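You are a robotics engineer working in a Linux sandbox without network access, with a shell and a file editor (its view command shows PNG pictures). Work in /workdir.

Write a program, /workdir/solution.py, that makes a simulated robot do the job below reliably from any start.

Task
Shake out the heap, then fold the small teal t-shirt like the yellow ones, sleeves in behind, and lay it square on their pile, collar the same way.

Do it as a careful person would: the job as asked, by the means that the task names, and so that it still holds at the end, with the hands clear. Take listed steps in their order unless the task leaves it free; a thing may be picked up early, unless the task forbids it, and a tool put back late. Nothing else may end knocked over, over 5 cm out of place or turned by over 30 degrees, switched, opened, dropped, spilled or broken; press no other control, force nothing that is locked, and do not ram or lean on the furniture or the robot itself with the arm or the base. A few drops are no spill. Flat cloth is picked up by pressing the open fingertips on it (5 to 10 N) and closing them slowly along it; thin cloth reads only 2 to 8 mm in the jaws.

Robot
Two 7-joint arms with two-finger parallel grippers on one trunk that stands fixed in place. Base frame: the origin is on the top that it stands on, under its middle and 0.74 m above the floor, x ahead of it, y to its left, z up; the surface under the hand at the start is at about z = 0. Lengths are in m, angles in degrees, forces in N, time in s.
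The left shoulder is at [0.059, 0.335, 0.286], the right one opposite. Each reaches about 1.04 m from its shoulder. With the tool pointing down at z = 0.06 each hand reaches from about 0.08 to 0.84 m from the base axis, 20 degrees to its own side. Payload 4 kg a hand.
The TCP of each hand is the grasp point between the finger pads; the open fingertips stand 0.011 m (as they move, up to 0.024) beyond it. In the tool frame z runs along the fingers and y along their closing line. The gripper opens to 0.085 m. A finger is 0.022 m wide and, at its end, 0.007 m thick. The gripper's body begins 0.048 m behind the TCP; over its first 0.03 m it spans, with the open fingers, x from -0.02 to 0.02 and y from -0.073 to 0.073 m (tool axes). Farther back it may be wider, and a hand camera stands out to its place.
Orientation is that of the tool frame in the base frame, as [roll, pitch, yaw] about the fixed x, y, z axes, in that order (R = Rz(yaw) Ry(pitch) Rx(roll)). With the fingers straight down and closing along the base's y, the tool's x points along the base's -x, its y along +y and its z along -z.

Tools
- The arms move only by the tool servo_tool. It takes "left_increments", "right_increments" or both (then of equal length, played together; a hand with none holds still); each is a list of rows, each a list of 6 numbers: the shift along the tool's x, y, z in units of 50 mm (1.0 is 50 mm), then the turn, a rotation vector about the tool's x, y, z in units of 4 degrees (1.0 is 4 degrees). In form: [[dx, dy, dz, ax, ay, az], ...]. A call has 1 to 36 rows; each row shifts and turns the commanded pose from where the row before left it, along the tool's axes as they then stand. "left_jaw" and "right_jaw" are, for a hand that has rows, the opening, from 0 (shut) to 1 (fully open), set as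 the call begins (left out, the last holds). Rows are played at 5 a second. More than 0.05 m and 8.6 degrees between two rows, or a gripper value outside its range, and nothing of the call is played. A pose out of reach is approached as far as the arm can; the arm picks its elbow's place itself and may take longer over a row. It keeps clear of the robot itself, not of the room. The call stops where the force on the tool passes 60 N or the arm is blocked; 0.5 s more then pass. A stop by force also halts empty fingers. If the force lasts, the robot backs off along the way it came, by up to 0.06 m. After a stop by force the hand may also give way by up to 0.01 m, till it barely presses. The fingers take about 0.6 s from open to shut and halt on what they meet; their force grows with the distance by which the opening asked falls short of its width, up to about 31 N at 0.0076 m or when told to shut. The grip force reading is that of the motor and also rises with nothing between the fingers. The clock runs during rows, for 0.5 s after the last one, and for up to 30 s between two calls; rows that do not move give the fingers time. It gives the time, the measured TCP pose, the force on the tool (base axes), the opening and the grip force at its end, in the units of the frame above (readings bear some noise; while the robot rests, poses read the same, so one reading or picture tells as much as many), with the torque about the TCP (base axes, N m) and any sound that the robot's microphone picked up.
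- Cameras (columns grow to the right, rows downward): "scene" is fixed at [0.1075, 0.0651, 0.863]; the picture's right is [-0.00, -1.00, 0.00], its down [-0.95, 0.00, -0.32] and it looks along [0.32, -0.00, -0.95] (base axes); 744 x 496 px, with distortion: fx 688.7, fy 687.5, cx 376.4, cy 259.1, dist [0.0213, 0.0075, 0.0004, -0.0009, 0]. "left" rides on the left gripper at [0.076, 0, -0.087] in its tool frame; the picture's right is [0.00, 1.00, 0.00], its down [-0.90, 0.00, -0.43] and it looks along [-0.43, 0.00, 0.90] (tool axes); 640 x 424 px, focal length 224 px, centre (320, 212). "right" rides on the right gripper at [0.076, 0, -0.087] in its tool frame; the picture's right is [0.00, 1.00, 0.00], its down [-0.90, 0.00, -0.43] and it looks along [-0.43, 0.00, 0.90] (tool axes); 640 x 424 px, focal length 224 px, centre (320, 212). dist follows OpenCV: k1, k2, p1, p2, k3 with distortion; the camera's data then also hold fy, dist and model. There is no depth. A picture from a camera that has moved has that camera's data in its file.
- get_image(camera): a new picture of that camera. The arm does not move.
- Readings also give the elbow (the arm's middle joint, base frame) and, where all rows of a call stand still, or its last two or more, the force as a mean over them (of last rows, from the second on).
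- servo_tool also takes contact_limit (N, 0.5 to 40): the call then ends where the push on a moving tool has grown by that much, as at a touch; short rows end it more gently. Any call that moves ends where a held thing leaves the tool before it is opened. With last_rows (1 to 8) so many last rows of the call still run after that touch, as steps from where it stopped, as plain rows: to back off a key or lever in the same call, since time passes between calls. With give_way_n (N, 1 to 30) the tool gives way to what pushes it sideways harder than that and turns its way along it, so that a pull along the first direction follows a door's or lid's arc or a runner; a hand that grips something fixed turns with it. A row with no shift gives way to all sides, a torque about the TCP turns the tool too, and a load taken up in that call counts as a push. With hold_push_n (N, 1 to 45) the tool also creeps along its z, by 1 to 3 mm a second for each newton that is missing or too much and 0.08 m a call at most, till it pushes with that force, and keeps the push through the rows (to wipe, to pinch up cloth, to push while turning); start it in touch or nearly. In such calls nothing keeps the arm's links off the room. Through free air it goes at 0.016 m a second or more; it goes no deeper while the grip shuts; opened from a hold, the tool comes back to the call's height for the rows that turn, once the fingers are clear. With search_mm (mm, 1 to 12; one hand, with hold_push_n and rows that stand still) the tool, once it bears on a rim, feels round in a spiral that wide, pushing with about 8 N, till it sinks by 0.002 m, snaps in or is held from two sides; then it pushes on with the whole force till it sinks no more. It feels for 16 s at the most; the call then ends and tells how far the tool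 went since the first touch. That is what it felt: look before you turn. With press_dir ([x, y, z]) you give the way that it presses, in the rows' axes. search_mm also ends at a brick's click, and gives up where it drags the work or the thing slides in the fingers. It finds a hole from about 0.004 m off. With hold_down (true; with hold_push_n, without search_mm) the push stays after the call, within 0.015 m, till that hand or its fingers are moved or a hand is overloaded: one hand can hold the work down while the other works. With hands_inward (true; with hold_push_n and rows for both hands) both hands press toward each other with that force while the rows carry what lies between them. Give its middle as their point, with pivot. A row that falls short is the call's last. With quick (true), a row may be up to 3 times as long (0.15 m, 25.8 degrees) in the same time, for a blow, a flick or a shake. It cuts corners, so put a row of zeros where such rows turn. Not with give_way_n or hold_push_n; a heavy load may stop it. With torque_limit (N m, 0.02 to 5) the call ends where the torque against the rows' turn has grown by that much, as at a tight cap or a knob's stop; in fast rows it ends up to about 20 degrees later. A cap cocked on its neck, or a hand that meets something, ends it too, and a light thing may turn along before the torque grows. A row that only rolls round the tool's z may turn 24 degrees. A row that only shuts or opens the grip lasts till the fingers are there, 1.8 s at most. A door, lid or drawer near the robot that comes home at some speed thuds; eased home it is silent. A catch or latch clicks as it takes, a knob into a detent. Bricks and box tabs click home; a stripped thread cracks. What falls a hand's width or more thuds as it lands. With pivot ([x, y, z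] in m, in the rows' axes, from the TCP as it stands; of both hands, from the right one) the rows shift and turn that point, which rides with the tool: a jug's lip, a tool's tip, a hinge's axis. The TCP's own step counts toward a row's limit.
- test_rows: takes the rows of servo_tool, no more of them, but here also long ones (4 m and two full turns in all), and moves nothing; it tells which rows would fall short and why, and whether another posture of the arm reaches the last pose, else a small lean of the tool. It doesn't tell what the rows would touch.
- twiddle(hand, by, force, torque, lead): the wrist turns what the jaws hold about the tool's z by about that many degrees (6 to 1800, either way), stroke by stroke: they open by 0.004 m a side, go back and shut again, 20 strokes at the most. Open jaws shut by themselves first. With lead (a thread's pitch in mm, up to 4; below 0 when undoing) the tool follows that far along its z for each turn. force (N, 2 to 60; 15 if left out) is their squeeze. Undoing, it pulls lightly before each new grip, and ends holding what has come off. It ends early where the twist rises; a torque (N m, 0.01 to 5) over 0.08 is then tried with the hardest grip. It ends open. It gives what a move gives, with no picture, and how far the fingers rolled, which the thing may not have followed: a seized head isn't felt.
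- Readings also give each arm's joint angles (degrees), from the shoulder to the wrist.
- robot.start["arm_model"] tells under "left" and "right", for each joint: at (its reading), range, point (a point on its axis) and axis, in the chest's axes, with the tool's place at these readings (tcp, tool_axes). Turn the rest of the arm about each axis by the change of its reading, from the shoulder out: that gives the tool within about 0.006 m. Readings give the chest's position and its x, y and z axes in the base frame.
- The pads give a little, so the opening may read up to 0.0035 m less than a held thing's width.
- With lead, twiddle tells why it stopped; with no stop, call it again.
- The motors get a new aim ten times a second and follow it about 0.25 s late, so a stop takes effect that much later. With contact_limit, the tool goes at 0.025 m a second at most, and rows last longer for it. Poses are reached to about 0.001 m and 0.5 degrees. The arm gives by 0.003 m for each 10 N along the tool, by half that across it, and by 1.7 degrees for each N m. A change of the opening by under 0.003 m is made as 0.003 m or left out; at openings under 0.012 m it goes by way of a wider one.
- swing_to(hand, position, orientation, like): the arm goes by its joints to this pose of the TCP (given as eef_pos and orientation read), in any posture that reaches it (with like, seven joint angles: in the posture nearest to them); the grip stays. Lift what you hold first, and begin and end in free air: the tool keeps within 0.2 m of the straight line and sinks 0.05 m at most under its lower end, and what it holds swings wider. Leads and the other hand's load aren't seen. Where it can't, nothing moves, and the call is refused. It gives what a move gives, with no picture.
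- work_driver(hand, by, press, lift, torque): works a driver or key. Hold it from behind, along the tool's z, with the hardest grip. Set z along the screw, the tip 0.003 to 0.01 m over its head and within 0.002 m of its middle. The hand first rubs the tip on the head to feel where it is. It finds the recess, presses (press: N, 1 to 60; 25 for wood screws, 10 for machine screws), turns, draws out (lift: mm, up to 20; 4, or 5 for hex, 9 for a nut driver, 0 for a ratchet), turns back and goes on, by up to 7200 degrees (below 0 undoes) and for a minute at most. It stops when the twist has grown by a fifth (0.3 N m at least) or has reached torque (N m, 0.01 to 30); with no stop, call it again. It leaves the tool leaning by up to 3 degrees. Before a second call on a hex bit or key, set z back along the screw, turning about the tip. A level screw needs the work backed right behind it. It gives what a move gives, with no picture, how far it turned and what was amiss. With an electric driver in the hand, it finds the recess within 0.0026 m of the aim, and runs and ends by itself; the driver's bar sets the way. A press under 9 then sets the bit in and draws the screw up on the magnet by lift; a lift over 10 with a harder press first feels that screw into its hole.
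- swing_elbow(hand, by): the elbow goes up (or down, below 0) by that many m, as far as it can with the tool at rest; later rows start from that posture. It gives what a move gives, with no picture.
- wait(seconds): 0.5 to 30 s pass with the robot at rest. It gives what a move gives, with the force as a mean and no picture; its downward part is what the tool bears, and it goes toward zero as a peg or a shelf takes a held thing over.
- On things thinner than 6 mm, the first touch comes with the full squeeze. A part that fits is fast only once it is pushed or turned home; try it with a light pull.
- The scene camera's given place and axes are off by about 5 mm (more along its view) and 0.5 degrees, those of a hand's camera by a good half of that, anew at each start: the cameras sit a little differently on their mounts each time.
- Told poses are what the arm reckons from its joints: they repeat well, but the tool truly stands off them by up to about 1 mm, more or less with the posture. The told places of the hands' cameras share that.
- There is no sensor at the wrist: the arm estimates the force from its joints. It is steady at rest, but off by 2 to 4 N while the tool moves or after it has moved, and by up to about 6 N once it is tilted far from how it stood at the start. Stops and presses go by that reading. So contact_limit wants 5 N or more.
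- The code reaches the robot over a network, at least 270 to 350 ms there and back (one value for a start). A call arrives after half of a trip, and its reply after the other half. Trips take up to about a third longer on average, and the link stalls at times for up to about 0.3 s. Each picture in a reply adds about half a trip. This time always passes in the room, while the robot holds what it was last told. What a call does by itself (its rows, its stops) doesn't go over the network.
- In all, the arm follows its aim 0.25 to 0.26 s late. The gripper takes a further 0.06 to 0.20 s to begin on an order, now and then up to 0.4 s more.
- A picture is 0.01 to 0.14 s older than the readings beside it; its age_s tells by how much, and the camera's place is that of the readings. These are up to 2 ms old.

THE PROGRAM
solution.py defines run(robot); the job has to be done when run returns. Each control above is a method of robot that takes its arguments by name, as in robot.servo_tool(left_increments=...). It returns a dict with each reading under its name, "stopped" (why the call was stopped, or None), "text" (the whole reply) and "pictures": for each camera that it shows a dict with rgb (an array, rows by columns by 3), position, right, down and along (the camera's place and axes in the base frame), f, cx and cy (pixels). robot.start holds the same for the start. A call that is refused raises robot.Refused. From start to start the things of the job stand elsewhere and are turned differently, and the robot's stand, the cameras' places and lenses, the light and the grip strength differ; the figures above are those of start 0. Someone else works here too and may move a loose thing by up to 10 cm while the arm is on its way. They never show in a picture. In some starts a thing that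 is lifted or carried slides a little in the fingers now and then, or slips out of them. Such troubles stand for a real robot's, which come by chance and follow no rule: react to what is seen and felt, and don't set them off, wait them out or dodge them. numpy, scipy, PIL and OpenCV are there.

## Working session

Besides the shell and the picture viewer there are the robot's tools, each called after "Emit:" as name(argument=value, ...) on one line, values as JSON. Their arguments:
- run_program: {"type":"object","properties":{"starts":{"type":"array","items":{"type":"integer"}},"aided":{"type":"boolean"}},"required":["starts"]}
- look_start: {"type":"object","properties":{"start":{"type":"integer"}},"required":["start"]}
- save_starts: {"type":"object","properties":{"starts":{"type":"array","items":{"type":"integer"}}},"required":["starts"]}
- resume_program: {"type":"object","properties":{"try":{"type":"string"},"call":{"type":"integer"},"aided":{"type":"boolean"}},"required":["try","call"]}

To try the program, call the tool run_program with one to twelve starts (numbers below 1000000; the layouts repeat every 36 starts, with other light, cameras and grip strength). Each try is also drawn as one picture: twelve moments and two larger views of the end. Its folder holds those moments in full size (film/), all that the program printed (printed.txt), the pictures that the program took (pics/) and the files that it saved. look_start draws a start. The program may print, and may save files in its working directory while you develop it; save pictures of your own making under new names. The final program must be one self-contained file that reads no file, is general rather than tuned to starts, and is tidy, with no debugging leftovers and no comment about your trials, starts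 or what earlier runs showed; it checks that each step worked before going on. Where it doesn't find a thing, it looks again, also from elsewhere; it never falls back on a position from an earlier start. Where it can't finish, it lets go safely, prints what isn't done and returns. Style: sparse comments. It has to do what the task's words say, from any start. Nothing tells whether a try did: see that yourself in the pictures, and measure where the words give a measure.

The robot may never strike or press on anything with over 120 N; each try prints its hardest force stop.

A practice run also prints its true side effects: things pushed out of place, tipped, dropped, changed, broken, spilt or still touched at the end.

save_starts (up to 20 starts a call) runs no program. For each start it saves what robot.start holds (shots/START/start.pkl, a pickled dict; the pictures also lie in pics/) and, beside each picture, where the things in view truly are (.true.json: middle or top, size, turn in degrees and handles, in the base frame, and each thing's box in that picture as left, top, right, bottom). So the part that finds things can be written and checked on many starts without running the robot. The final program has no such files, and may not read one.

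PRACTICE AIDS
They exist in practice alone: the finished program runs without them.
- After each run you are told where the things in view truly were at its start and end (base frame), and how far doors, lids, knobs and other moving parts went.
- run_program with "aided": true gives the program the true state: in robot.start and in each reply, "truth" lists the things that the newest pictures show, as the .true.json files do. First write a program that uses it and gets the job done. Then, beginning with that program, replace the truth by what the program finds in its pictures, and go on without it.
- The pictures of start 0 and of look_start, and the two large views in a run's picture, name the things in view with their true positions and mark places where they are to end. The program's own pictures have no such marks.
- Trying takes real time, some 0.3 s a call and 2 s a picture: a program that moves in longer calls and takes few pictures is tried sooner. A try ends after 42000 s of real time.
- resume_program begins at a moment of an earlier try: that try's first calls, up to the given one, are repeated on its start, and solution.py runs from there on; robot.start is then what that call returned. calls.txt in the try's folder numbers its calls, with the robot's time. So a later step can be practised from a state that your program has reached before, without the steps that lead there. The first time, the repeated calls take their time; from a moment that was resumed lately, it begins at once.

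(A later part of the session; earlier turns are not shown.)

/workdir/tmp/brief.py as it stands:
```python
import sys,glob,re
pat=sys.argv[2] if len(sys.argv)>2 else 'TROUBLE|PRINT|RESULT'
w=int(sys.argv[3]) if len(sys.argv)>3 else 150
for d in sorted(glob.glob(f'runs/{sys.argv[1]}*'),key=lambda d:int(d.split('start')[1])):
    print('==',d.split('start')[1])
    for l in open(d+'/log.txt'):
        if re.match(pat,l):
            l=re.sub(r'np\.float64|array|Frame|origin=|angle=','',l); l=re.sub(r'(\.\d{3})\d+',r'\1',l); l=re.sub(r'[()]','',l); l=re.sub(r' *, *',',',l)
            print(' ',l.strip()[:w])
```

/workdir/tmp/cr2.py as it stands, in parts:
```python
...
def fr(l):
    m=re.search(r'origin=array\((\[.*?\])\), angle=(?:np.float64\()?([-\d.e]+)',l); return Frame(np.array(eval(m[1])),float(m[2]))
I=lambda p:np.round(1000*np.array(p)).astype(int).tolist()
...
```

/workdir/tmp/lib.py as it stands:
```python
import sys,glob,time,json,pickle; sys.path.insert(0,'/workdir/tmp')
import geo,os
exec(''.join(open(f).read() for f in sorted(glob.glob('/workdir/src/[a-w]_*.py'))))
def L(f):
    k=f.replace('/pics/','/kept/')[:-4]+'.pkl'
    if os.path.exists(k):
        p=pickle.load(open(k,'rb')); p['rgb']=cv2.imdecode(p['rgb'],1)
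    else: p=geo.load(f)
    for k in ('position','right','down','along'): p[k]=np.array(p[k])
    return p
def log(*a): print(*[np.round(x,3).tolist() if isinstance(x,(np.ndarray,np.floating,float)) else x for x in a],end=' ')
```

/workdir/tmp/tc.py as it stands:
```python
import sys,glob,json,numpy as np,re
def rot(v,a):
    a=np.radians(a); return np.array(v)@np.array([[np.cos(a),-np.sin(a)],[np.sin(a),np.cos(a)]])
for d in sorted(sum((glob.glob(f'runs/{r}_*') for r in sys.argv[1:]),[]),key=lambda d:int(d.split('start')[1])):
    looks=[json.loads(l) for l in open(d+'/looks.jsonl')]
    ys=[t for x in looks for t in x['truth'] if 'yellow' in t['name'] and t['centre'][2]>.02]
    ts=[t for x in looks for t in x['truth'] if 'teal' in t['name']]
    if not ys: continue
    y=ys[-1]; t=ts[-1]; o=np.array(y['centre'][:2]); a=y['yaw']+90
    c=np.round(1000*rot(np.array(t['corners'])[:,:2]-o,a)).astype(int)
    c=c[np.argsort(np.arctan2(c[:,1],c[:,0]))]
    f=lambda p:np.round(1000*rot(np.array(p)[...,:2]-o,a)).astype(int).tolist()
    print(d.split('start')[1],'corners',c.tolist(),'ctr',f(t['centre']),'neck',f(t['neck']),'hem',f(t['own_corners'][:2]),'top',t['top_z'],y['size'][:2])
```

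Emit:
run_program(starts=[97,98,99,100,101,102,103,104,105,106,107,123], aided=true)

```text
start 97: the program ran to its end; ended at 307 s after 156 calls; force stops 0; side effects: none; picture: runs/021_start97/film.png
truly, at the start (base frame, m): small teal t-shirt middle [0.392, -0.065, 0.031], its own corners (two of the hem, then the upper outer ends) [[0.424, -0.052, 0.008], [0.398, -0.046, 0.001], [0.331, 0.02, 0.001], [0.422, -0.164, 0.002]], the middle of its top edge [0.349, -0.083, 0.002], 22% lying open; folded yellow t-shirt middle [0.374, 0.251, 0.031], turned 79.0 degrees; folded yellow t-shirt middle [0.377, 0.262, 0.01], turned 76.0 degrees
truly, at the end (base frame, m): small teal t-shirt middle [0.383, 0.249, 0.055], its own corners (two of the hem, then the upper outer ends) [[0.293, 0.223, 0.048], [0.305, 0.298, 0.046], [0.362, 0.311, 0.057], [0.321, 0.202, 0.059]], the middle of its top edge [0.267, 0.261, 0.043], 27% lying open; folded yellow t-shirt middle [0.374, 0.251, 0.031], turned 79.0 degrees; folded yellow t-shirt middle [0.377, 0.262, 0.01], turned 76.0 degrees

start 98: the program ran to its end; ended at 286 s after 159 calls; force stops 0; side effects: none; picture: runs/021_start98/film.png
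truly, at the start (base frame, m): small teal t-shirt middle [0.318, -0.055, 0.031], its own corners (two of the hem, then the upper outer ends) [[0.344, -0.077, 0.008], [0.337, -0.051, 0.001], [0.365, 0.038, 0.001], [0.244, -0.127, 0.002]], the middle of its top edge [0.282, -0.024, 0.002], 21% lying open; folded yellow t-shirt middle [0.491, 0.213, 0.031], turned 37.0 degrees; folded yellow t-shirt middle [0.503, 0.221, 0.01], turned 34.0 degrees
truly, at the end (base frame, m): small teal t-shirt middle [0.495, 0.2, 0.056], its own corners (two of the hem, then the upper outer ends) [[0.419, 0.258, 0.048], [0.471, 0.285, 0.048], [0.473, 0.209, 0.064], [0.414, 0.222, 0.057]], the middle of its top edge [0.427, 0.291, 0.043], 27% lying open

start 99: the program ran to its end; ended at 329 s after 170 calls; force stops 0; side effects: none; picture: runs/021_start99/film.png
truly, at the start (base frame, m): small teal t-shirt middle [0.371, 0.256, 0.031], its own corners (two of the hem, then the upper outer ends) [[0.404, 0.263, 0.008], [0.38, 0.273, 0.001], [0.325, 0.349, 0.001], [0.385, 0.153, 0.002]], the middle of its top edge [0.326, 0.245, 0.002], 22% lying open; folded yellow t-shirt middle [0.341, 0.555, 0.031], turned 118.0 degrees; folded yellow t-shirt middle [0.339, 0.567, 0.01], turned 116.0 degrees
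truly, at the end (base frame, m): small teal t-shirt middle [0.348, 0.559, 0.059], its own corners (two of the hem, then the upper outer ends) [[0.284, 0.502, 0.051], [0.26, 0.549, 0.047], [0.327, 0.565, 0.058], [0.356, 0.53, 0.064]], the middle of its top edge [0.244, 0.501, 0.043], 26% lying open; folded yellow t-shirt middle [0.341, 0.555, 0.031], turned 118.0 degrees; folded yellow t-shirt middle [0.339, 0.567, 0.01], turned 116.0 degrees

start 100: the program ran to its end; ended at 313 s after 164 calls; force stops 0; side effects: none; picture: runs/021_start100/film.png
truly, at the start (base frame, m): small teal t-shirt middle [0.292, 0.099, 0.031], its own corners (two of the hem, then the upper outer ends) [[0.324, 0.109, 0.008], [0.299, 0.117, 0.001], [0.236, 0.186, 0.001], [0.317, -0.002, 0.002]], the middle of its top edge [0.248, 0.083, 0.002], 22% lying open; folded yellow t-shirt middle [0.343, 0.363, 0.031], turned 79.0 degrees; folded yellow t-shirt middle [0.347, 0.374, 0.01], turned 76.0 degrees
truly, at the end (base frame, m): small teal t-shirt middle [0.366, 0.367, 0.055], its own corners (two of the hem, then the upper outer ends) [[0.26, 0.346, 0.047], [0.269, 0.43, 0.046], [0.332, 0.42, 0.062], [0.351, 0.32, 0.057]], the middle of its top edge [0.257, 0.377, 0.043], 26% lying open; folded yellow t-shirt middle [0.343, 0.363, 0.031], turned 79.0 degrees; folded yellow t-shirt middle [0.347, 0.374, 0.01], turned 76.0 degrees

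start 101: the program ran to its end; ended at 420 s after 213 calls; force stops 0; side effects: none; picture: runs/021_start101/film.png
truly, at the start (base frame, m): small teal t-shirt middle [0.306, 0.288, 0.031], its own corners (two of the hem, then the upper outer ends) [[0.336, 0.303, 0.008], [0.31, 0.307, 0.001], [0.238, 0.367, 0.001], [0.344, 0.192, 0.002]], the middle of its top edge [0.264, 0.266, 0.002], 22% lying open; folded yellow t-shirt middle [0.305, 0.579, 0.031], turned 75.0 degrees; folded yellow t-shirt middle [0.309, 0.587, 0.01], turned 72.0 degrees
truly, at the end (base frame, m): small teal t-shirt middle [0.304, 0.576, 0.056], its own corners (two of the hem, then the upper outer ends) [[0.208, 0.555, 0.051], [0.24, 0.649, 0.05], [0.261, 0.632, 0.064], [0.268, 0.531, 0.056]], the middle of its top edge [0.182, 0.589, 0.043], 26% lying open; folded yellow t-shirt middle [0.305, 0.579, 0.031], turned 75.0 degrees; folded yellow t-shirt middle [0.309, 0.587, 0.01], turned 72.0 degrees

start 102: the program ran to its end; ended at 359 s after 173 calls; force stops 0; side effects: none; picture: runs/021_start102/film.png
truly, at the start (base frame, m): small teal t-shirt middle [0.287, 0.115, 0.031], its own corners (two of the hem, then the upper outer ends) [[0.32, 0.121, 0.008], [0.296, 0.132, 0.001], [0.242, 0.208, 0.001], [0.3, 0.012, 0.002]], the middle of its top edge [0.242, 0.104, 0.002], 21% lying open; folded yellow t-shirt middle [0.277, 0.406, 0.031], turned 115.0 degrees; folded yellow t-shirt middle [0.274, 0.416, 0.01], turned 113.0 degrees
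truly, at the end (base frame, m): small teal t-shirt middle [0.287, 0.418, 0.056], its own corners (two of the hem, then the upper outer ends) [[0.207, 0.328, 0.047], [0.201, 0.401, 0.05], [0.274, 0.412, 0.067], [0.293, 0.385, 0.056]], the middle of its top edge [0.191, 0.368, 0.044], 26% lying open; folded yellow t-shirt middle [0.277, 0.406, 0.031], turned 115.0 degrees; folded yellow t-shirt middle [0.274, 0.416, 0.01], turned 113.0 degrees

start 103: the program ran to its end; ended at 312 s after 166 calls; force stops 0; side effects: none; picture: runs/021_start103/film.png
truly, at the start (base frame, m): small teal t-shirt middle [0.381, 0.133, 0.031], its own corners (two of the hem, then the upper outer ends) [[0.41, 0.15, 0.008], [0.384, 0.152, 0.001], [0.308, 0.208, 0.001], [0.426, 0.04, 0.002]], the middle of its top edge [0.341, 0.109, 0.002], 21% lying open; folded yellow t-shirt middle [0.361, 0.451, 0.031], turned 117.0 degrees; folded yellow t-shirt middle [0.359, 0.462, 0.01], turned 115.0 degrees
truly, at the end (base frame, m): small teal t-shirt middle [0.364, 0.456, 0.057], its own corners (two of the hem, then the upper outer ends) [[0.324, 0.376, 0.052], [0.296, 0.445, 0.048], [0.319, 0.495, 0.068], [0.354, 0.38, 0.062]], the middle of its top edge [0.258, 0.397, 0.043], 28% lying open; folded yellow t-shirt middle [0.361, 0.451, 0.031], turned 117.0 degrees; folded yellow t-shirt middle [0.359, 0.462, 0.01], turned 115.0 degrees

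start 104: the program ran to its end; ended at 1135 s after 666 calls; force stops 0; side effects: none; picture: runs/021_start104/film.png
truly, at the start (base frame, m): small teal t-shirt middle [0.216, -0.107, 0.031], its own corners (two of the hem, then the upper outer ends) [[0.244, -0.126, 0.008], [0.234, -0.102, 0.001], [0.251, -0.009, 0.001], [0.151, -0.188, 0.002]], the middle of its top edge [0.176, -0.082, 0.002], 22% lying open; folded yellow t-shirt middle [0.449, 0.114, 0.031], turned 64.0 degrees; folded yellow t-shirt middle [0.451, 0.119, 0.01], turned 61.0 degrees
truly, at the end (base frame, m): small teal t-shirt middle [0.455, 0.114, 0.056], its own corners (two of the hem, then the upper outer ends) [[0.361, 0.118, 0.049], [0.389, 0.188, 0.048], [0.461, 0.187, 0.059], [0.388, 0.086, 0.059]], the middle of its top edge [0.363, 0.177, 0.044], 27% lying open

start 105: the program ran to its end; ended at 329 s after 169 calls; force stops 0; side effects: none; picture: runs/021_start105/film.png
truly, at the start (base frame, m): small teal t-shirt middle [0.261, -0.075, 0.031], its own corners (two of the hem, then the upper outer ends) [[0.286, -0.052, 0.008], [0.26, -0.056, 0.001], [0.174, -0.017, 0.001], [0.323, -0.157, 0.002]], the middle of its top edge [0.226, -0.107, 0.002], 21% lying open; folded yellow t-shirt middle [0.285, 0.234, 0.031], turned 61.0 degrees; folded yellow t-shirt middle [0.292, 0.236, 0.01], turned 59.0 degrees
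truly, at the end (base frame, m): small teal t-shirt middle [0.305, 0.225, 0.056], its own corners (two of the hem, then the upper outer ends) [[0.21, 0.25, 0.054], [0.225, 0.287, 0.049], [0.242, 0.198, 0.06], [0.297, 0.223, 0.051]], the middle of its top edge [0.2, 0.266, 0.045], 25% lying open

start 106: the program ran to its end; ended at 311 s after 160 calls; force stops 0; side effects: none; picture: runs/021_start106/film.png
truly, at the start (base frame, m): small teal t-shirt middle [0.252, -0.145, 0.031], its own corners (two of the hem, then the upper outer ends) [[0.285, -0.143, 0.008], [0.263, -0.129, 0.001], [0.219, -0.046, 0.001], [0.25, -0.249, 0.002]], the middle of its top edge [0.205, -0.15, 0.002], 22% lying open; folded yellow t-shirt middle [0.3, 0.107, 0.031], turned 84.0 degrees; folded yellow t-shirt middle [0.302, 0.121, 0.01], turned 82.0 degrees
truly, at the end (base frame, m): small teal t-shirt middle [0.309, 0.107, 0.055], its own corners (two of the hem, then the upper outer ends) [[0.207, 0.089, 0.049], [0.234, 0.167, 0.053], [0.287, 0.177, 0.059], [0.249, 0.08, 0.057]], the middle of its top edge [0.195, 0.098, 0.046], 25% lying open

start 107: the program ran to its end; ended at 317 s after 169 calls; force stops 0; side effects: none; picture: runs/021_start107/film.png
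truly, at the start (base frame, m): small teal t-shirt middle [0.446, 0.004, 0.031], its own corners (two of the hem, then the upper outer ends) [[0.479, 0.008, 0.008], [0.456, 0.02, 0.001], [0.409, 0.101, 0.001], [0.449, -0.1, 0.002]], the middle of its top edge [0.399, -0.003, 0.002], 21% lying open; folded yellow t-shirt middle [0.405, 0.28, 0.031], turned 82.0 degrees; folded yellow t-shirt middle [0.408, 0.294, 0.01], turned 79.0 degrees
truly, at the end (base frame, m): small teal t-shirt middle [0.423, 0.283, 0.056], its own corners (two of the hem, then the upper outer ends) [[0.326, 0.246, 0.049], [0.332, 0.333, 0.046], [0.394, 0.311, 0.064], [0.404, 0.266, 0.056]], the middle of its top edge [0.315, 0.318, 0.043], 27% lying open; folded yellow t-shirt middle [0.405, 0.28, 0.031], turned 82.0 degrees; folded yellow t-shirt middle [0.408, 0.294, 0.01], turned 79.0 degrees

start 123: the program ran to its end; ended at 1059 s after 586 calls; force stops 0; side effects: none; picture: runs/021_start123/film.png
truly, at the start (base frame, m): small teal t-shirt middle [0.373, -0.054, 0.031], its own corners (two of the hem, then the upper outer ends) [[0.381, -0.021, 0.008], [0.361, -0.038, 0.001], [0.269, -0.054, 0.001], [0.471, -0.087, 0.002]], the middle of its top edge [0.363, -0.099, 0.002], 21% lying open; folded yellow t-shirt middle [0.183, 0.158, 0.031], turned 150.0 degrees; folded yellow t-shirt middle [0.179, 0.159, 0.01], turned 148.0 degrees
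truly, at the end (base frame, m): small teal t-shirt middle [0.185, 0.199, 0.057], its own corners (two of the hem, then the upper outer ends) [[0.153, 0.107, 0.047], [0.119, 0.15, 0.05], [0.143, 0.225, 0.068], [0.238, 0.175, 0.061]], the middle of its top edge [0.117, 0.104, 0.043], 26% lying open
```

```bash
cd /workdir; ls runs/021_start97 runs/021_start97/kept | head -30; python tmp/brief.py 021 'TROUBLE|RESULT|PRINT|stack' 200; python tmp/tc.py 021; python tmp/st.py 021 900 3R
```

```text
runs/021_start97:
calls.txt
film
film.png
kept
log.txt
looks.jsonl
pics
printed.txt
solution.py

runs/021_start97/kept:
002_left.pkl
003_right.pkl
004_scene.pkl
006_left.pkl
009_right.pkl
017_left.pkl
018_right.pkl
024_left.pkl
025_right.pkl
026_scene.pkl
052_right.pkl
060_left.pkl
061_right.pkl
068_left.pkl
069_right.pkl
070_scene.pkl
083_right.pkl
089_left.pkl
== 97
  stack 4.762 'left','right' [0.064,0.014,0.214]
  RESULT [-0.121,-0.089] [0.11,0.094] 0.039 True [0.003,0.013,0.011] [-0.003,0.002] 2.192
== 98
  stack 6.322 'left','right' [0.064,0.014,0.216]
  RESULT [-0.123,-0.095] [0.106,0.095] 0.039 True [0.003,0.014,0.013] [-0.007,0.004] -1.297
== 99
  stack 24.255 'left','right' [0.064,0.014,0.217]
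  RESULT [-0.113,-0.096] [0.113,0.09] 0.036 True [0.004,0.011,0.011] [0.004,-0.004] -3.314
== 100
  stack 5.977 'left','right' [0.066,0.014,0.216]
  RESULT [-0.127,-0.1] [0.095,0.085] 0.038 True [0.002,0.011,0.009] [-0.014,-0.009] 1.46
== 101
  stack 26.813 'left','right' [0.061,0.014,0.216]
  RESULT [-0.111,-0.086] [0.121,0.093] 0.038 True [0.004,0.017,0.016] [0.009,0.001] 4.575
== 102
  stack 11.934 'left','right' [0.068,0.014,0.207]
  RESULT [-0.116,-0.102] [0.099,0.079] 0.035 True [0.004,0.015,0.005] [-0.004,-0.01] -2.506
== 103
  stack 14.694 'left','right' [0.062,0.014,0.22]
  RESULT [-0.115,-0.096] [0.114,0.085] 0.038 True [0.004,0.01,0.008] [0.004,-0.004] -2.536
== 104
  TROUBLE a hand fell short of its aim
  TROUBLE a hand fell short of its aim
  TROUBLE a hand fell short of its aim
  TROUBLE the shirt is no longer where it was seen
  TROUBLE a hand fell short of its aim
  TROUBLE the shirt would not lie flat
  stack 6.812 'left','right' [0.064,0.014,0.215]
  RESULT [-0.11,-0.099] [0.108,0.088] 0.037 True [0.003,0.014,0.007] [0.002,-0.004] -1.331
== 105
  stack 17.519 'left','right' [0.062,0.014,0.209]
  RESULT [-0.127,-0.09] [0.094,0.086] 0.036 True [0.003,0.012,0.009] [-0.014,-0.004] 1.18
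== 106
  stack 10.279 'left','right' [0.058,0.014,0.211]
  RESULT [-0.118,-0.097] [0.103,0.091] 0.037 True [0.004,0.015,0.013] [-0.003,0.0] 0.539
== 107
  TROUBLE pile moved [0.405,0.279],172.608 [0.392,0.275],171.637
  stack 3.927 'left','right' [0.066,0.014,0.214]
  RESULT [-0.126,-0.104] [0.103,0.088] 0.039 True [0.003,0.015,0.013] [-0.011,-0.008] -4.345
== 123
  stack 17.93 'left','right' [0.071,0.014,0.218]
  RESULT [-0.136,-0.111] [0.086,0.093] 0.04 True [0.005,0.021,0.02] [-0.02,-0.016] -3.497
  TROUBLE its edges are off those of the pile
  TROUBLE stopped in row 1 right hand: the held thing left the tool; the commanded pose is now the measured one
  stack 16.846 'left','right' [0.064,0.014,0.223]
  RESULT [-0.129,-0.1] [0.096,0.083] 0.037 True [0.003,0.013,0.011] [-0.015,-0.01] -1.724
97 corners [[-100, -88], [110, -77], [93, 98], [-108, 82]] ctr [-9, 0] neck [107, 11] hem [[74, 43], [77, -33]] top 0.075 [0.189, 0.229]
98 corners [[-106, -82], [88, -95], [99, 91], [-105, 84]] ctr [-13, 5] neck [101, 4] hem [[79, 30], [70, -27]] top 0.08 [0.189, 0.229]
99 corners [[-99, -79], [100, -95], [112, 71], [-84, 87]] ctr [-8, 0] neck [111, 2] hem [[75, 20], [74, -33]] top 0.086 [0.189, 0.229]
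100 corners [[-111, -95], [91, -86], [67, 88], [-115, 67]] ctr [-22, -8] neck [87, 3] hem [[78, 33], [85, -52]] top 0.077 [0.189, 0.229]
101 corners [[-91, -76], [111, -76], [125, 76], [-100, 68]] ctr [0, 3] neck [121, 22] hem [[87, 48], [81, -51]] top 0.076 [0.189, 0.229]
102 corners [[-111, -92], [90, -100], [94, 73], [-89, 80]] ctr [-14, -7] neck [94, -2] hem [[96, 41], [71, -28]] top 0.079 [0.189, 0.229]
103 corners [[-100, -79], [105, -94], [107, 90], [-97, 75]] ctr [-5, -3] neck [116, 1] hem [[67, 50], [61, -24]] top 0.08 [0.189, 0.229]
104 corners [[-101, -84], [101, -98], [102, 82], [-99, 83]] ctr [-5, -3] neck [105, -19] hem [[81, 35], [86, -40]] top 0.077 [0.189, 0.229]
105 corners [[-109, -88], [87, -85], [79, 85], [-116, 69]] ctr [-22, -2] neck [90, 13] hem [[73, 22], [78, -17]] top 0.078 [0.189, 0.229]
106 corners [[-102, -77], [96, -75], [103, 91], [-112, 76]] ctr [-9, -1] neck [103, 20] hem [[91, 28], [72, -53]] top 0.078 [0.189, 0.229]
107 corners [[-116, -82], [87, -104], [91, 72], [-115, 81]] ctr [-17, -5] neck [94, -25] hem [[73, 45], [80, -42]] top 0.079 [0.189, 0.229]
123 corners [[-119, -94], [96, -78], [97, 61], [-115, 75]] ctr [-24, -9] neck [92, -8] hem [[69, 19], [54, -34]] top 0.084 [0.189, 0.229]
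```

View /workdir/tmp/a.jpg

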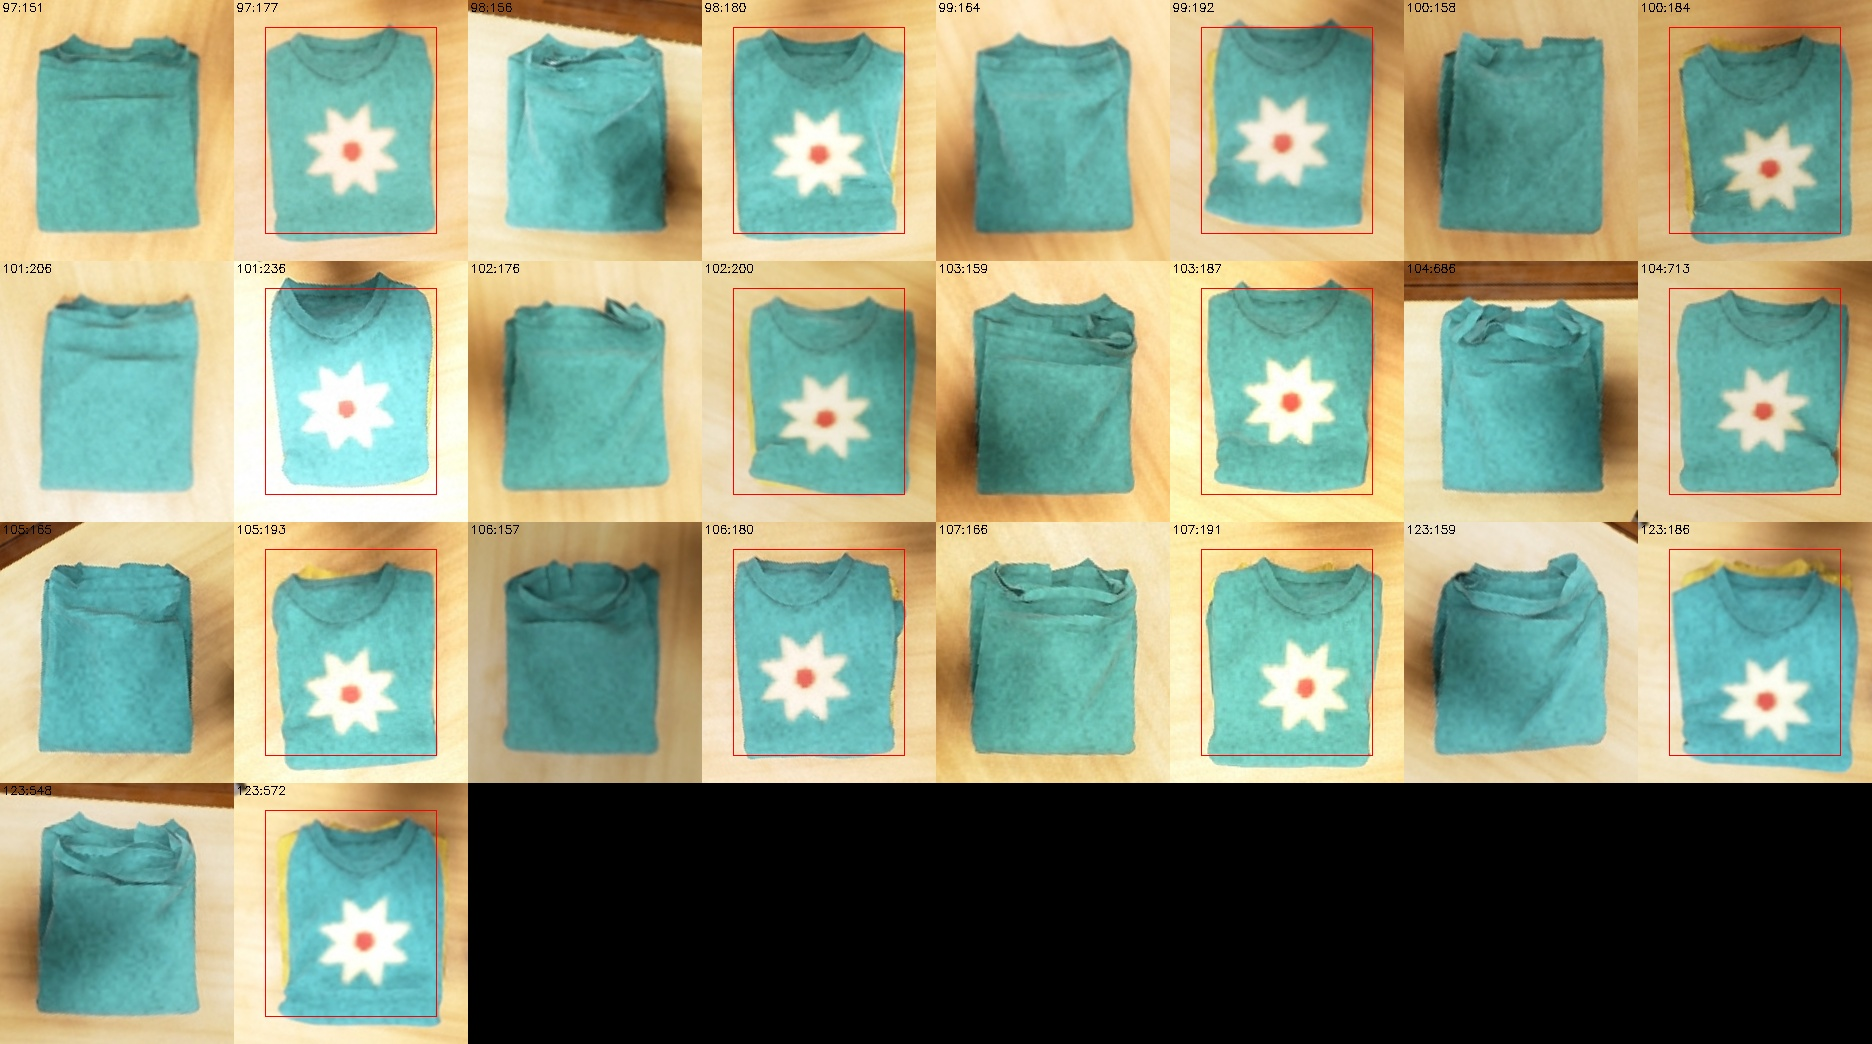

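```bash
cd /workdir && grep -h watch runs/021_start*/log.txt | awk '{print $2,$3,$4}' | tr '\n' ';'; echo; grep -v '^  servo\|^  look\|^crease' runs/021_start104/log.txt | sed 's/np.float64//g;s/Frame(origin=array//g' | cut -c1-190 | head -150
```

```text
0.493 0.493 0.015;0.492 0.583 0.131;1.336 1.336 0.005;0.632 0.581 0.021;1.13 1.13 0.011;1.119 1.119 0.011;0.701 0.736 0.009;1.12 1.12 0.01;1.221 1.221 0.01;1.627 1.627 0.007;1.12 1.12 0.012;1.112 1.112 0.012;1.69 1.691 0.003;1.373 1.373 0.008;1.318 1.318 0.006;1.734 1.734 0.005;1.109 1.104 0.003;0.874 0.874 0.007;0.761 0.761 0.006;0.627 0.621 0.002;0.893 0.893 0.003;1.273 1.273 0.005;1.026 1.026 0.006;1.288 1.288 0.007;1.362 1.361 0.006;1.307 1.307 0.004;1.452 1.452 0.01;0.402 0.179 0.19;0.856 0.856 0.007;1.377 1.377 0.007;1.479 1.479 0.004;1.909 1.909 0.008;1.935 1.935 0.006;1.018 0.633 0.013;0.893 0.893 0.006;2.032 2.032 0.008;2.72 2.72 0.005;2.578 2.578 0.004;2.122 2.122 0.007;2.939 2.939 0.005;1.319 1.319 0.008;1.328 1.328 0.009;1.625 1.625 0.005;2.194 2.194 0.005;2.119 2.119 0.004;0.977 0.977 0.009;2.165 2.165 0.006;1.154 1.154 0.007;2.248 2.248 0.005;1.396 1.396 0.006;1.561 1.561 0.002;1.509 1.509 0.002;1.778 1.778 0.002;0.319 0.14 0.244;0.391 0.013 0.187;1.54 1.54 0.002;
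pile 1.129 0.289 ([0.45001691, 0.11672109]), angle=(155.0242618853282))
hem 3.976 0.031 Match(mean=(0.04387517596805907), worst=(0.05), overhang=(0.0011647401222208082), frame=([ 0.39805987, -0.14022894]), angle=(154.62641955033692))) True
lift 4.136 ('right', 'left')
  elbow right [70.5, 20.2, 18.2, 125.5, 8.4, 62.3, 22.5] [55.0, 20.0, -1.1, 124.9, 13.5, 63.4, 14.8] 0.009
still there left 0.0
still there right 0.0
watch 1.373 1.373 0.008
lay_out 13.637 ([ 0.37070115, -0.25417731]), angle=135) ('right', 'left') 0.213
carry 17.417
  elbow right [44.0, -22.6, -31.4, 93.1, -9.1, 101.9, -22.2] [100.0, -16.9, -3.0, 93.9, 3.4, 100.3, -48.2] 0.008
  elbow left [54.3, 24.6, 17.1, 97.8, -8.3, 58.9, -79.4] [42.4, 24.3, 0.4, 97.4, -0.4, 58.3, -87.2] 0.006
  elbow right [88.7, 10.4, -28.3, 135.8, 10.6, 71.6, -79.9] [111.1, 8.5, -2.6, 136.5, 8.5, 70.8, -74.3] 0.009
TROUBLE a hand fell short of its aim
lay_out 9.774 ([0.34916021, 0.00632277]), angle=-120) ('left', 'right') 0.212
carry 135.799
hem 2.61 0.051 Match(mean=(0.03046178659254782), worst=(0.05), overhang=(0.06209897732763232), frame=([ 0.12803879, -0.09583382]), angle=(335.6446371910017))) True
lift 3.564 ('left', 'right')
  elbow right [81.3, 16.1, 28.8, 132.7, -20.2, 63.3, -6.6] [57.1, 15.4, -0.9, 132.0, -15.0, 60.4, -16.4] 0.007
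still there left 0.062
still there right 0.0
watch 1.318 1.318 0.006
lay_out 58.792 ([ 0.37982323, -0.24403023]), angle=135) ('right', 'left') 0.268
carry 75.311
  elbow right [37.1, -29.5, -48.3, 89.4, -17.2, 104.7, -40.4] [128.2, -10.4, -5.2, 90.5, 6.4, 100.1, -84.6] 0.005
  elbow right [-13.2, -71.3, -96.6, 120.5, -13.4, 98.8, -8.0] [-13.1, -71.2, -96.5, 120.5, -13.4, 98.7, -8.0] 0.356
  elbow right [-13.1, -71.2, -96.5, 120.5, -13.4, 98.7, -8.0] [-13.1, -71.2, -96.5, 120.5, -13.4, 98.7, -8.0] 0.356
  elbow right [-13.2, -71.5, -96.9, 120.5, -13.5, 98.6, -7.9] [-13.3, -71.5, -96.9, 120.5, -13.5, 98.6, -7.8] 0.356
TROUBLE a hand fell short of its aim
lay_out 32.677 ([0.3620841 , 0.03305147]), angle=-120) ('left', 'right') 0.268
carry 103.585
  elbow right [-28.0, -43.0, -132.2, 120.3, -3.3, 93.6, -46.0] [-28.0, -43.0, -132.2, 120.3, -3.3, 93.6, -46.0] 0.163
  elbow right [-28.1, -43.2, -132.3, 120.2, -3.3, 93.6, -46.0] [-28.1, -43.2, -132.3, 120.2, -3.3, 93.6, -46.0] 0.163
  elbow right [-28.1, -43.2, -132.3, 120.2, -3.3, 93.6, -46.0] [-28.1, -43.2, -132.3, 120.2, -3.3, 93.6, -46.0] 0.163
  elbow right [-34.0, -54.0, -136.2, 121.0, -10.7, 82.4, -42.1] [-24.3, -63.7, -119.1, 120.6, -16.9, 87.5, -26.0] 0.263
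  elbow right [-24.4, -63.7, -119.1, 120.6, -16.9, 87.5, -26.0] [-19.3, -73.1, -107.2, 120.6, -20.8, 92.6, -13.0] 0.329
  elbow right [-19.4, -73.1, -107.3, 120.3, -20.8, 92.8, -13.1] [-19.3, -73.5, -106.8, 120.3, -20.9, 93.0, -12.5] 0.332
hem 4.396 0.039 Match(mean=(0.033937646364034436), worst=(0.05), overhang=(0.015700732106461127), frame=([ 0.24207821, -0.25621387]), angle=(57.84327019169072))) False
lift 1.137 ('left', 'right')
  elbow right [-10.6, 35.2, -32.3, 91.5, 20.9, 59.1, 97.7] [10.1, 31.0, 0.8, 92.4, -0.6, 56.5, 116.2] 0.004
still there left 0.0
  elbow left [59.1, -10.5, 20.9, 78.2, -6.2, 94.5, 30.3] [30.2, -9.0, 0.0, 77.5, -12.2, 95.7, 36.6] 0.005
watch 1.734 1.734 0.005
lay_out 3.196 ([ 0.64751123, -0.16664269]), angle=-150) ('right', 'left') 0.13
carry 5.353
hem 2.688 0.049 Match(mean=(0.035661352783602364), worst=(0.05), overhang=(0.0038067873757247892), frame=([ 0.67298469, -0.2020891 ]), angle=(172.41156757437037))) False
lift 2.0 ('right', 'left')
  elbow left [31.2, 52.9, -13.3, 52.2, 10.7, 75.9, -71.0] [36.1, 52.1, -0.7, 52.5, 0.4, 75.5, -65.6] 0.008
  elbow right [60.1, 15.7, 38.9, 126.2, -9.6, 56.8, 14.0] [29.8, 13.9, 1.8, 125.3, -0.5, 55.8, 0.9] 0.003
still there left 0.0
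still there right 0.0
watch 1.109 1.104 0.003
lay_out 12.498 ([ 0.3710812 , -0.25458249]), angle=135) ('right', 'left') 0.211
carry 15.908
  elbow right [27.7, -35.3, -46.0, 90.9, -18.1, 100.4, -29.7] [128.6, -10.6, -4.4, 91.9, 14.3, 98.0, -84.1] 0.004
TROUBLE a hand fell short of its aim
lay_out 9.772 ([0.34949988, 0.00686535]), angle=-120) ('left', 'right') 0.21
carry 138.301
  elbow right [29.6, -16.2, -40.1, 102.2, 4.2, 117.5, -19.9] [29.5, -16.1, -40.2, 102.2, 4.2, 117.4, -20.0] 0.101
  elbow right [-9.5, -33.7, -45.4, 99.5, 3.3, 117.5, 18.1] [-9.7, -33.6, -45.7, 99.4, 3.2, 117.4, 17.9] 0.273
  elbow right [-21.4, -40.5, -41.6, 98.7, 2.3, 117.4, 34.2] [-20.2, -39.6, -42.3, 98.6, 2.3, 117.4, 32.1] 0.326
  elbow right [-32.0, -52.9, -41.5, 114.8, -5.0, 105.9, 46.2] [87.9, -12.5, 0.1, 115.8, 3.6, 103.6, -42.7] 0.006
hem 2.295 0.031 Match(mean=(0.03621798055928469), worst=(0.05), overhang=(0.012845682289679002), frame=([ 0.02381755, -0.06152716]), angle=(374.9418358714987))) False
lift 2.008 ('right', 'left')
  elbow left [37.6, 35.5, -10.4, 86.5, 7.3, 58.5, -80.7] [43.4, 34.9, -0.9, 86.6, 0.8, 58.3, -75.3] 0.009
still there left 7.125
still there right 0.0
TROUBLE the shirt is no longer where it was seen
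hem 2.249 0.031 Match(mean=(0.040055315537489214), worst=(0.05), overhang=(0.0020787323234162224), frame=([ 0.09103867, -0.04701232]), angle=(378.1997369997685))) False
lift 2.03 ('right', 'left')
still there left 5.375
still there right 0.0
watch 0.874 0.874 0.007
lay_out 9.053 ([ 0.1225314 , -0.04008804]), angle=-30) ('left', 'right') 0.207
carry 11.289
hem 2.578 0.075 Match(mean=(0.03053971886517348), worst=(0.05), overhang=(0.0019056451124365072), frame=([ 0.17593665, -0.26691252]), angle=(76.43802629301591))) False
lift 2.196 ('right', 'left')
  elbow right [45.3, 15.1, 39.7, 129.5, -40.5, 49.1, -54.6] [13.4, 13.2, 1.0, 128.6, -30.6, 42.5, -66.8] 0.004
still there left 0.0
still there right 0.0
watch 0.761 0.761 0.006
lay_out 13.149 ([ 0.11102243, -0.02159714]), angle=-30) ('left', 'right') 0.182
carry 12.575
hem 1.884 0.1 Match(mean=(0.02266768363799971), worst=(0.05), overhang=(0.04545510033011267), frame=([ 0.39023873, -0.20802611]), angle=(141.04359755246958))) True
lift 7.725 ('left', 'right')
  elbow right [13.0, 49.6, -36.4, 71.3, 19.0, 85.4, -28.7] [30.3, 44.3, -0.4, 72.1, -3.8, 83.2, -10.3] 0.007
still there left 0.0
still there right 0.0
  elbow left [103.1, -11.3, 67.8, 77.4, 4.5, 98.7, 36.5] [35.9, -2.0, 16.3, 76.4, -7.4, 99.2, 49.4] 0.009
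watch 0.627 0.621 0.002
lay_out 27.068 ([0.36198445, 0.03285417]), angle=-120) ('right', 'left') 0.269
carry 17.696
hem 2.375 0.084 Match(mean=(0.02269823358983291), worst=(0.05), overhang=(0.08353147791556037), frame=([ 0.20956062, -0.1614613 ]), angle=(61.023201544667394))) False
lift 3.036 ('right', 'left')
  elbow left [30.3, 29.3, -49.3, 122.3, 10.7, 66.7, -31.1] [64.8, 20.6, -2.4, 123.4, -4.9, 66.1, -7.1] 0.012
still there left 0.312
still there right 0.0
watch 0.893 0.893 0.003
lay_out 24.173 ([0.36213862, 0.03315903]), angle=-120) ('right', 'left') 0.268
carry 18.803
hem 0.358 0.104 Match(mean=(0.01485511020862682), worst=(0.05), overhang=(0.051092066430462546), frame=([ 0.22956274, -0.22968817]), angle=(71.84701192252507))) False
face 0.312 1.0 0.036
site 1 ('left', 'right') 25.342 ([0.16474348, 0.01120028]), angle=(-47.13357124798632)) 11.263
site 1 ('right', 'left') 59.282 ([ 0.09087053, -0.06605133]), angle=(-31.380721346542842)) 214.456
lift 11.263 ('left', 'right')
  elbow left [64.2, 42.5, -25.3, 79.1, 3.3, 67.8, -67.4] [77.9, 39.7, -0.5, 79.7, -13.6, 69.0, -54.0] 0.008
still there left 0.0
still there right 0.0
watch 1.273 1.273 0.005
carry 11.099
hem 0.338 0.137 Match(mean=(0.0031437721586276895), worst=(0.01148981115870218), overhang=(0.03598086198120426), frame=([0.17077836, 0.00747411]), angle=(313.8136916816254))) True
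face 0.416 0.724 0.023
site -1 ('left', 'right') 59.282 ([ 0.09087053, -0.06605133]), angle=(-31.380721346542842)) 211.513
site -1 ('right', 'left') 25.342 ([0.16474348, 0.01120028]), angle=(-47.13357124798632)) 49.883
lift 49.883 ('right', 'left')
  elbow left [116.5, 31.0, 42.0, 102.8, -24.7, 55.8, -107.8] [88.3, 27.0, 0.2, 101.4, -0.1, 51.9, -131.6] 0.005
  elbow right [44.5, 41.9, -27.6, 80.0, 14.8, 71.7, -29.9] [59.9, 38.7, 0.2, 80.7, -3.1, 70.5, -15.2] 0.005
still there left 0.0
still there right 0.0
watch 1.026 1.026 0.006
carry 13.554
hem 0.36 0.133 Match(mean=(0.009689026871386255), worst=(0.03026467437673826), overhang=(0.03406906633663221), frame=([0.15695881, 0.03041713]), angle=(310.1135002921228))) False
lift 4.844 ('left', 'right')
  elbow left [55.1, 54.0, 36.8, 55.2, -29.5, 78.7, -64.7] [40.9, 51.1, 0.5, 54.4, -0.1, 74.4, -80.2] 0.004
  elbow right [-34.0, 26.7, -61.5, 133.4, 29.6, 69.4, -11.0] [13.3, 14.1, 0.0, 135.0, 15.4, 59.6, 15.2] 0.006
still there left 0.0
still there right 0.0
watch 1.288 1.288 0.007
lay_out 42.308 ([0.36265253, 0.03415952]), angle=-120) ('left', 'right') 0.263
carry 79.705
  elbow right [-9.3, -28.4, -31.5, 95.1, 0.4, 117.5, 17.9] [-6.9, -27.7, -31.1, 95.1, 0.6, 117.5, 16.0] 0.204
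  elbow right [-9.2, -28.5, -31.5, 95.4, 0.3, 117.4, 17.9] [6.8, -24.4, -27.7, 95.4, 1.6, 117.4, 5.2] 0.156
  elbow right [-9.2, -28.5, -32.0, 95.4, 0.4, 117.5, 17.1] [-6.7, -27.6, -31.6, 95.3, 0.7, 117.4, 14.9] 0.204
TROUBLE a hand fell short of its aim
lay_out 25.035 ([0.36363624, 0.03560859]), angle=-120) ('left', 'right') 0.257
carry 76.799
  elbow right [-6.6, -27.6, -31.0, 95.5, 0.4, 117.5, 15.4] [-4.3, -26.9, -30.6, 95.5, 0.6, 117.5, 13.4] 0.193
  elbow right [-4.1, -26.6, -30.1, 95.5, 0.3, 117.6, 13.8] [-3.0, -26.3, -29.8, 95.5, 0.4, 117.6, 12.8] 0.184
  elbow right [0.2, -25.3, -28.5, 95.5, 0.3, 117.6, 10.9] [0.1, -25.3, -28.6, 95.5, 0.3, 117.6, 10.9] 0.169
  elbow right [2.5, -20.1, -39.9, 133.8, -4.3, 75.2, -1.4] [58.7, -14.2, -1.8, 134.7, 2.9, 74.7, -25.3] 0.001
TROUBLE the shirt would not lie flat
hem 3.504 0.034 Match(mean=(0.03379344539621808), worst=(0.05), overhang=(0.036044013278784204), frame=([ 0.05087384, -0.18149358]), angle=(394.81768054621637))) False
lift 3.28 ('right', 'left')
still there left 0.0
still there right 0.0
watch 1.362 1.361 0.006
lay_out 24.78 ([0.36597912, 0.01986444]), angle=-120) ('right', 'left') 0.238
carry 44.73
hem 0.201 0.103 Match(mean=(0.013640208002020935), worst=(0.05), overhang=(0.06697184562266051), frame=([ 0.27455576, -0.25583761]), angle=(65.67331283764148))) False
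face 0.305 1.0 0.017
site 1 ('left', 'right') 25.342 ([0.16474348, 0.01120028]), angle=(-47.13357124798632)) 10.28
```

```bash
cd /workdir && python tmp/st.py 021 480 h 104
```

```text
(no output)
```

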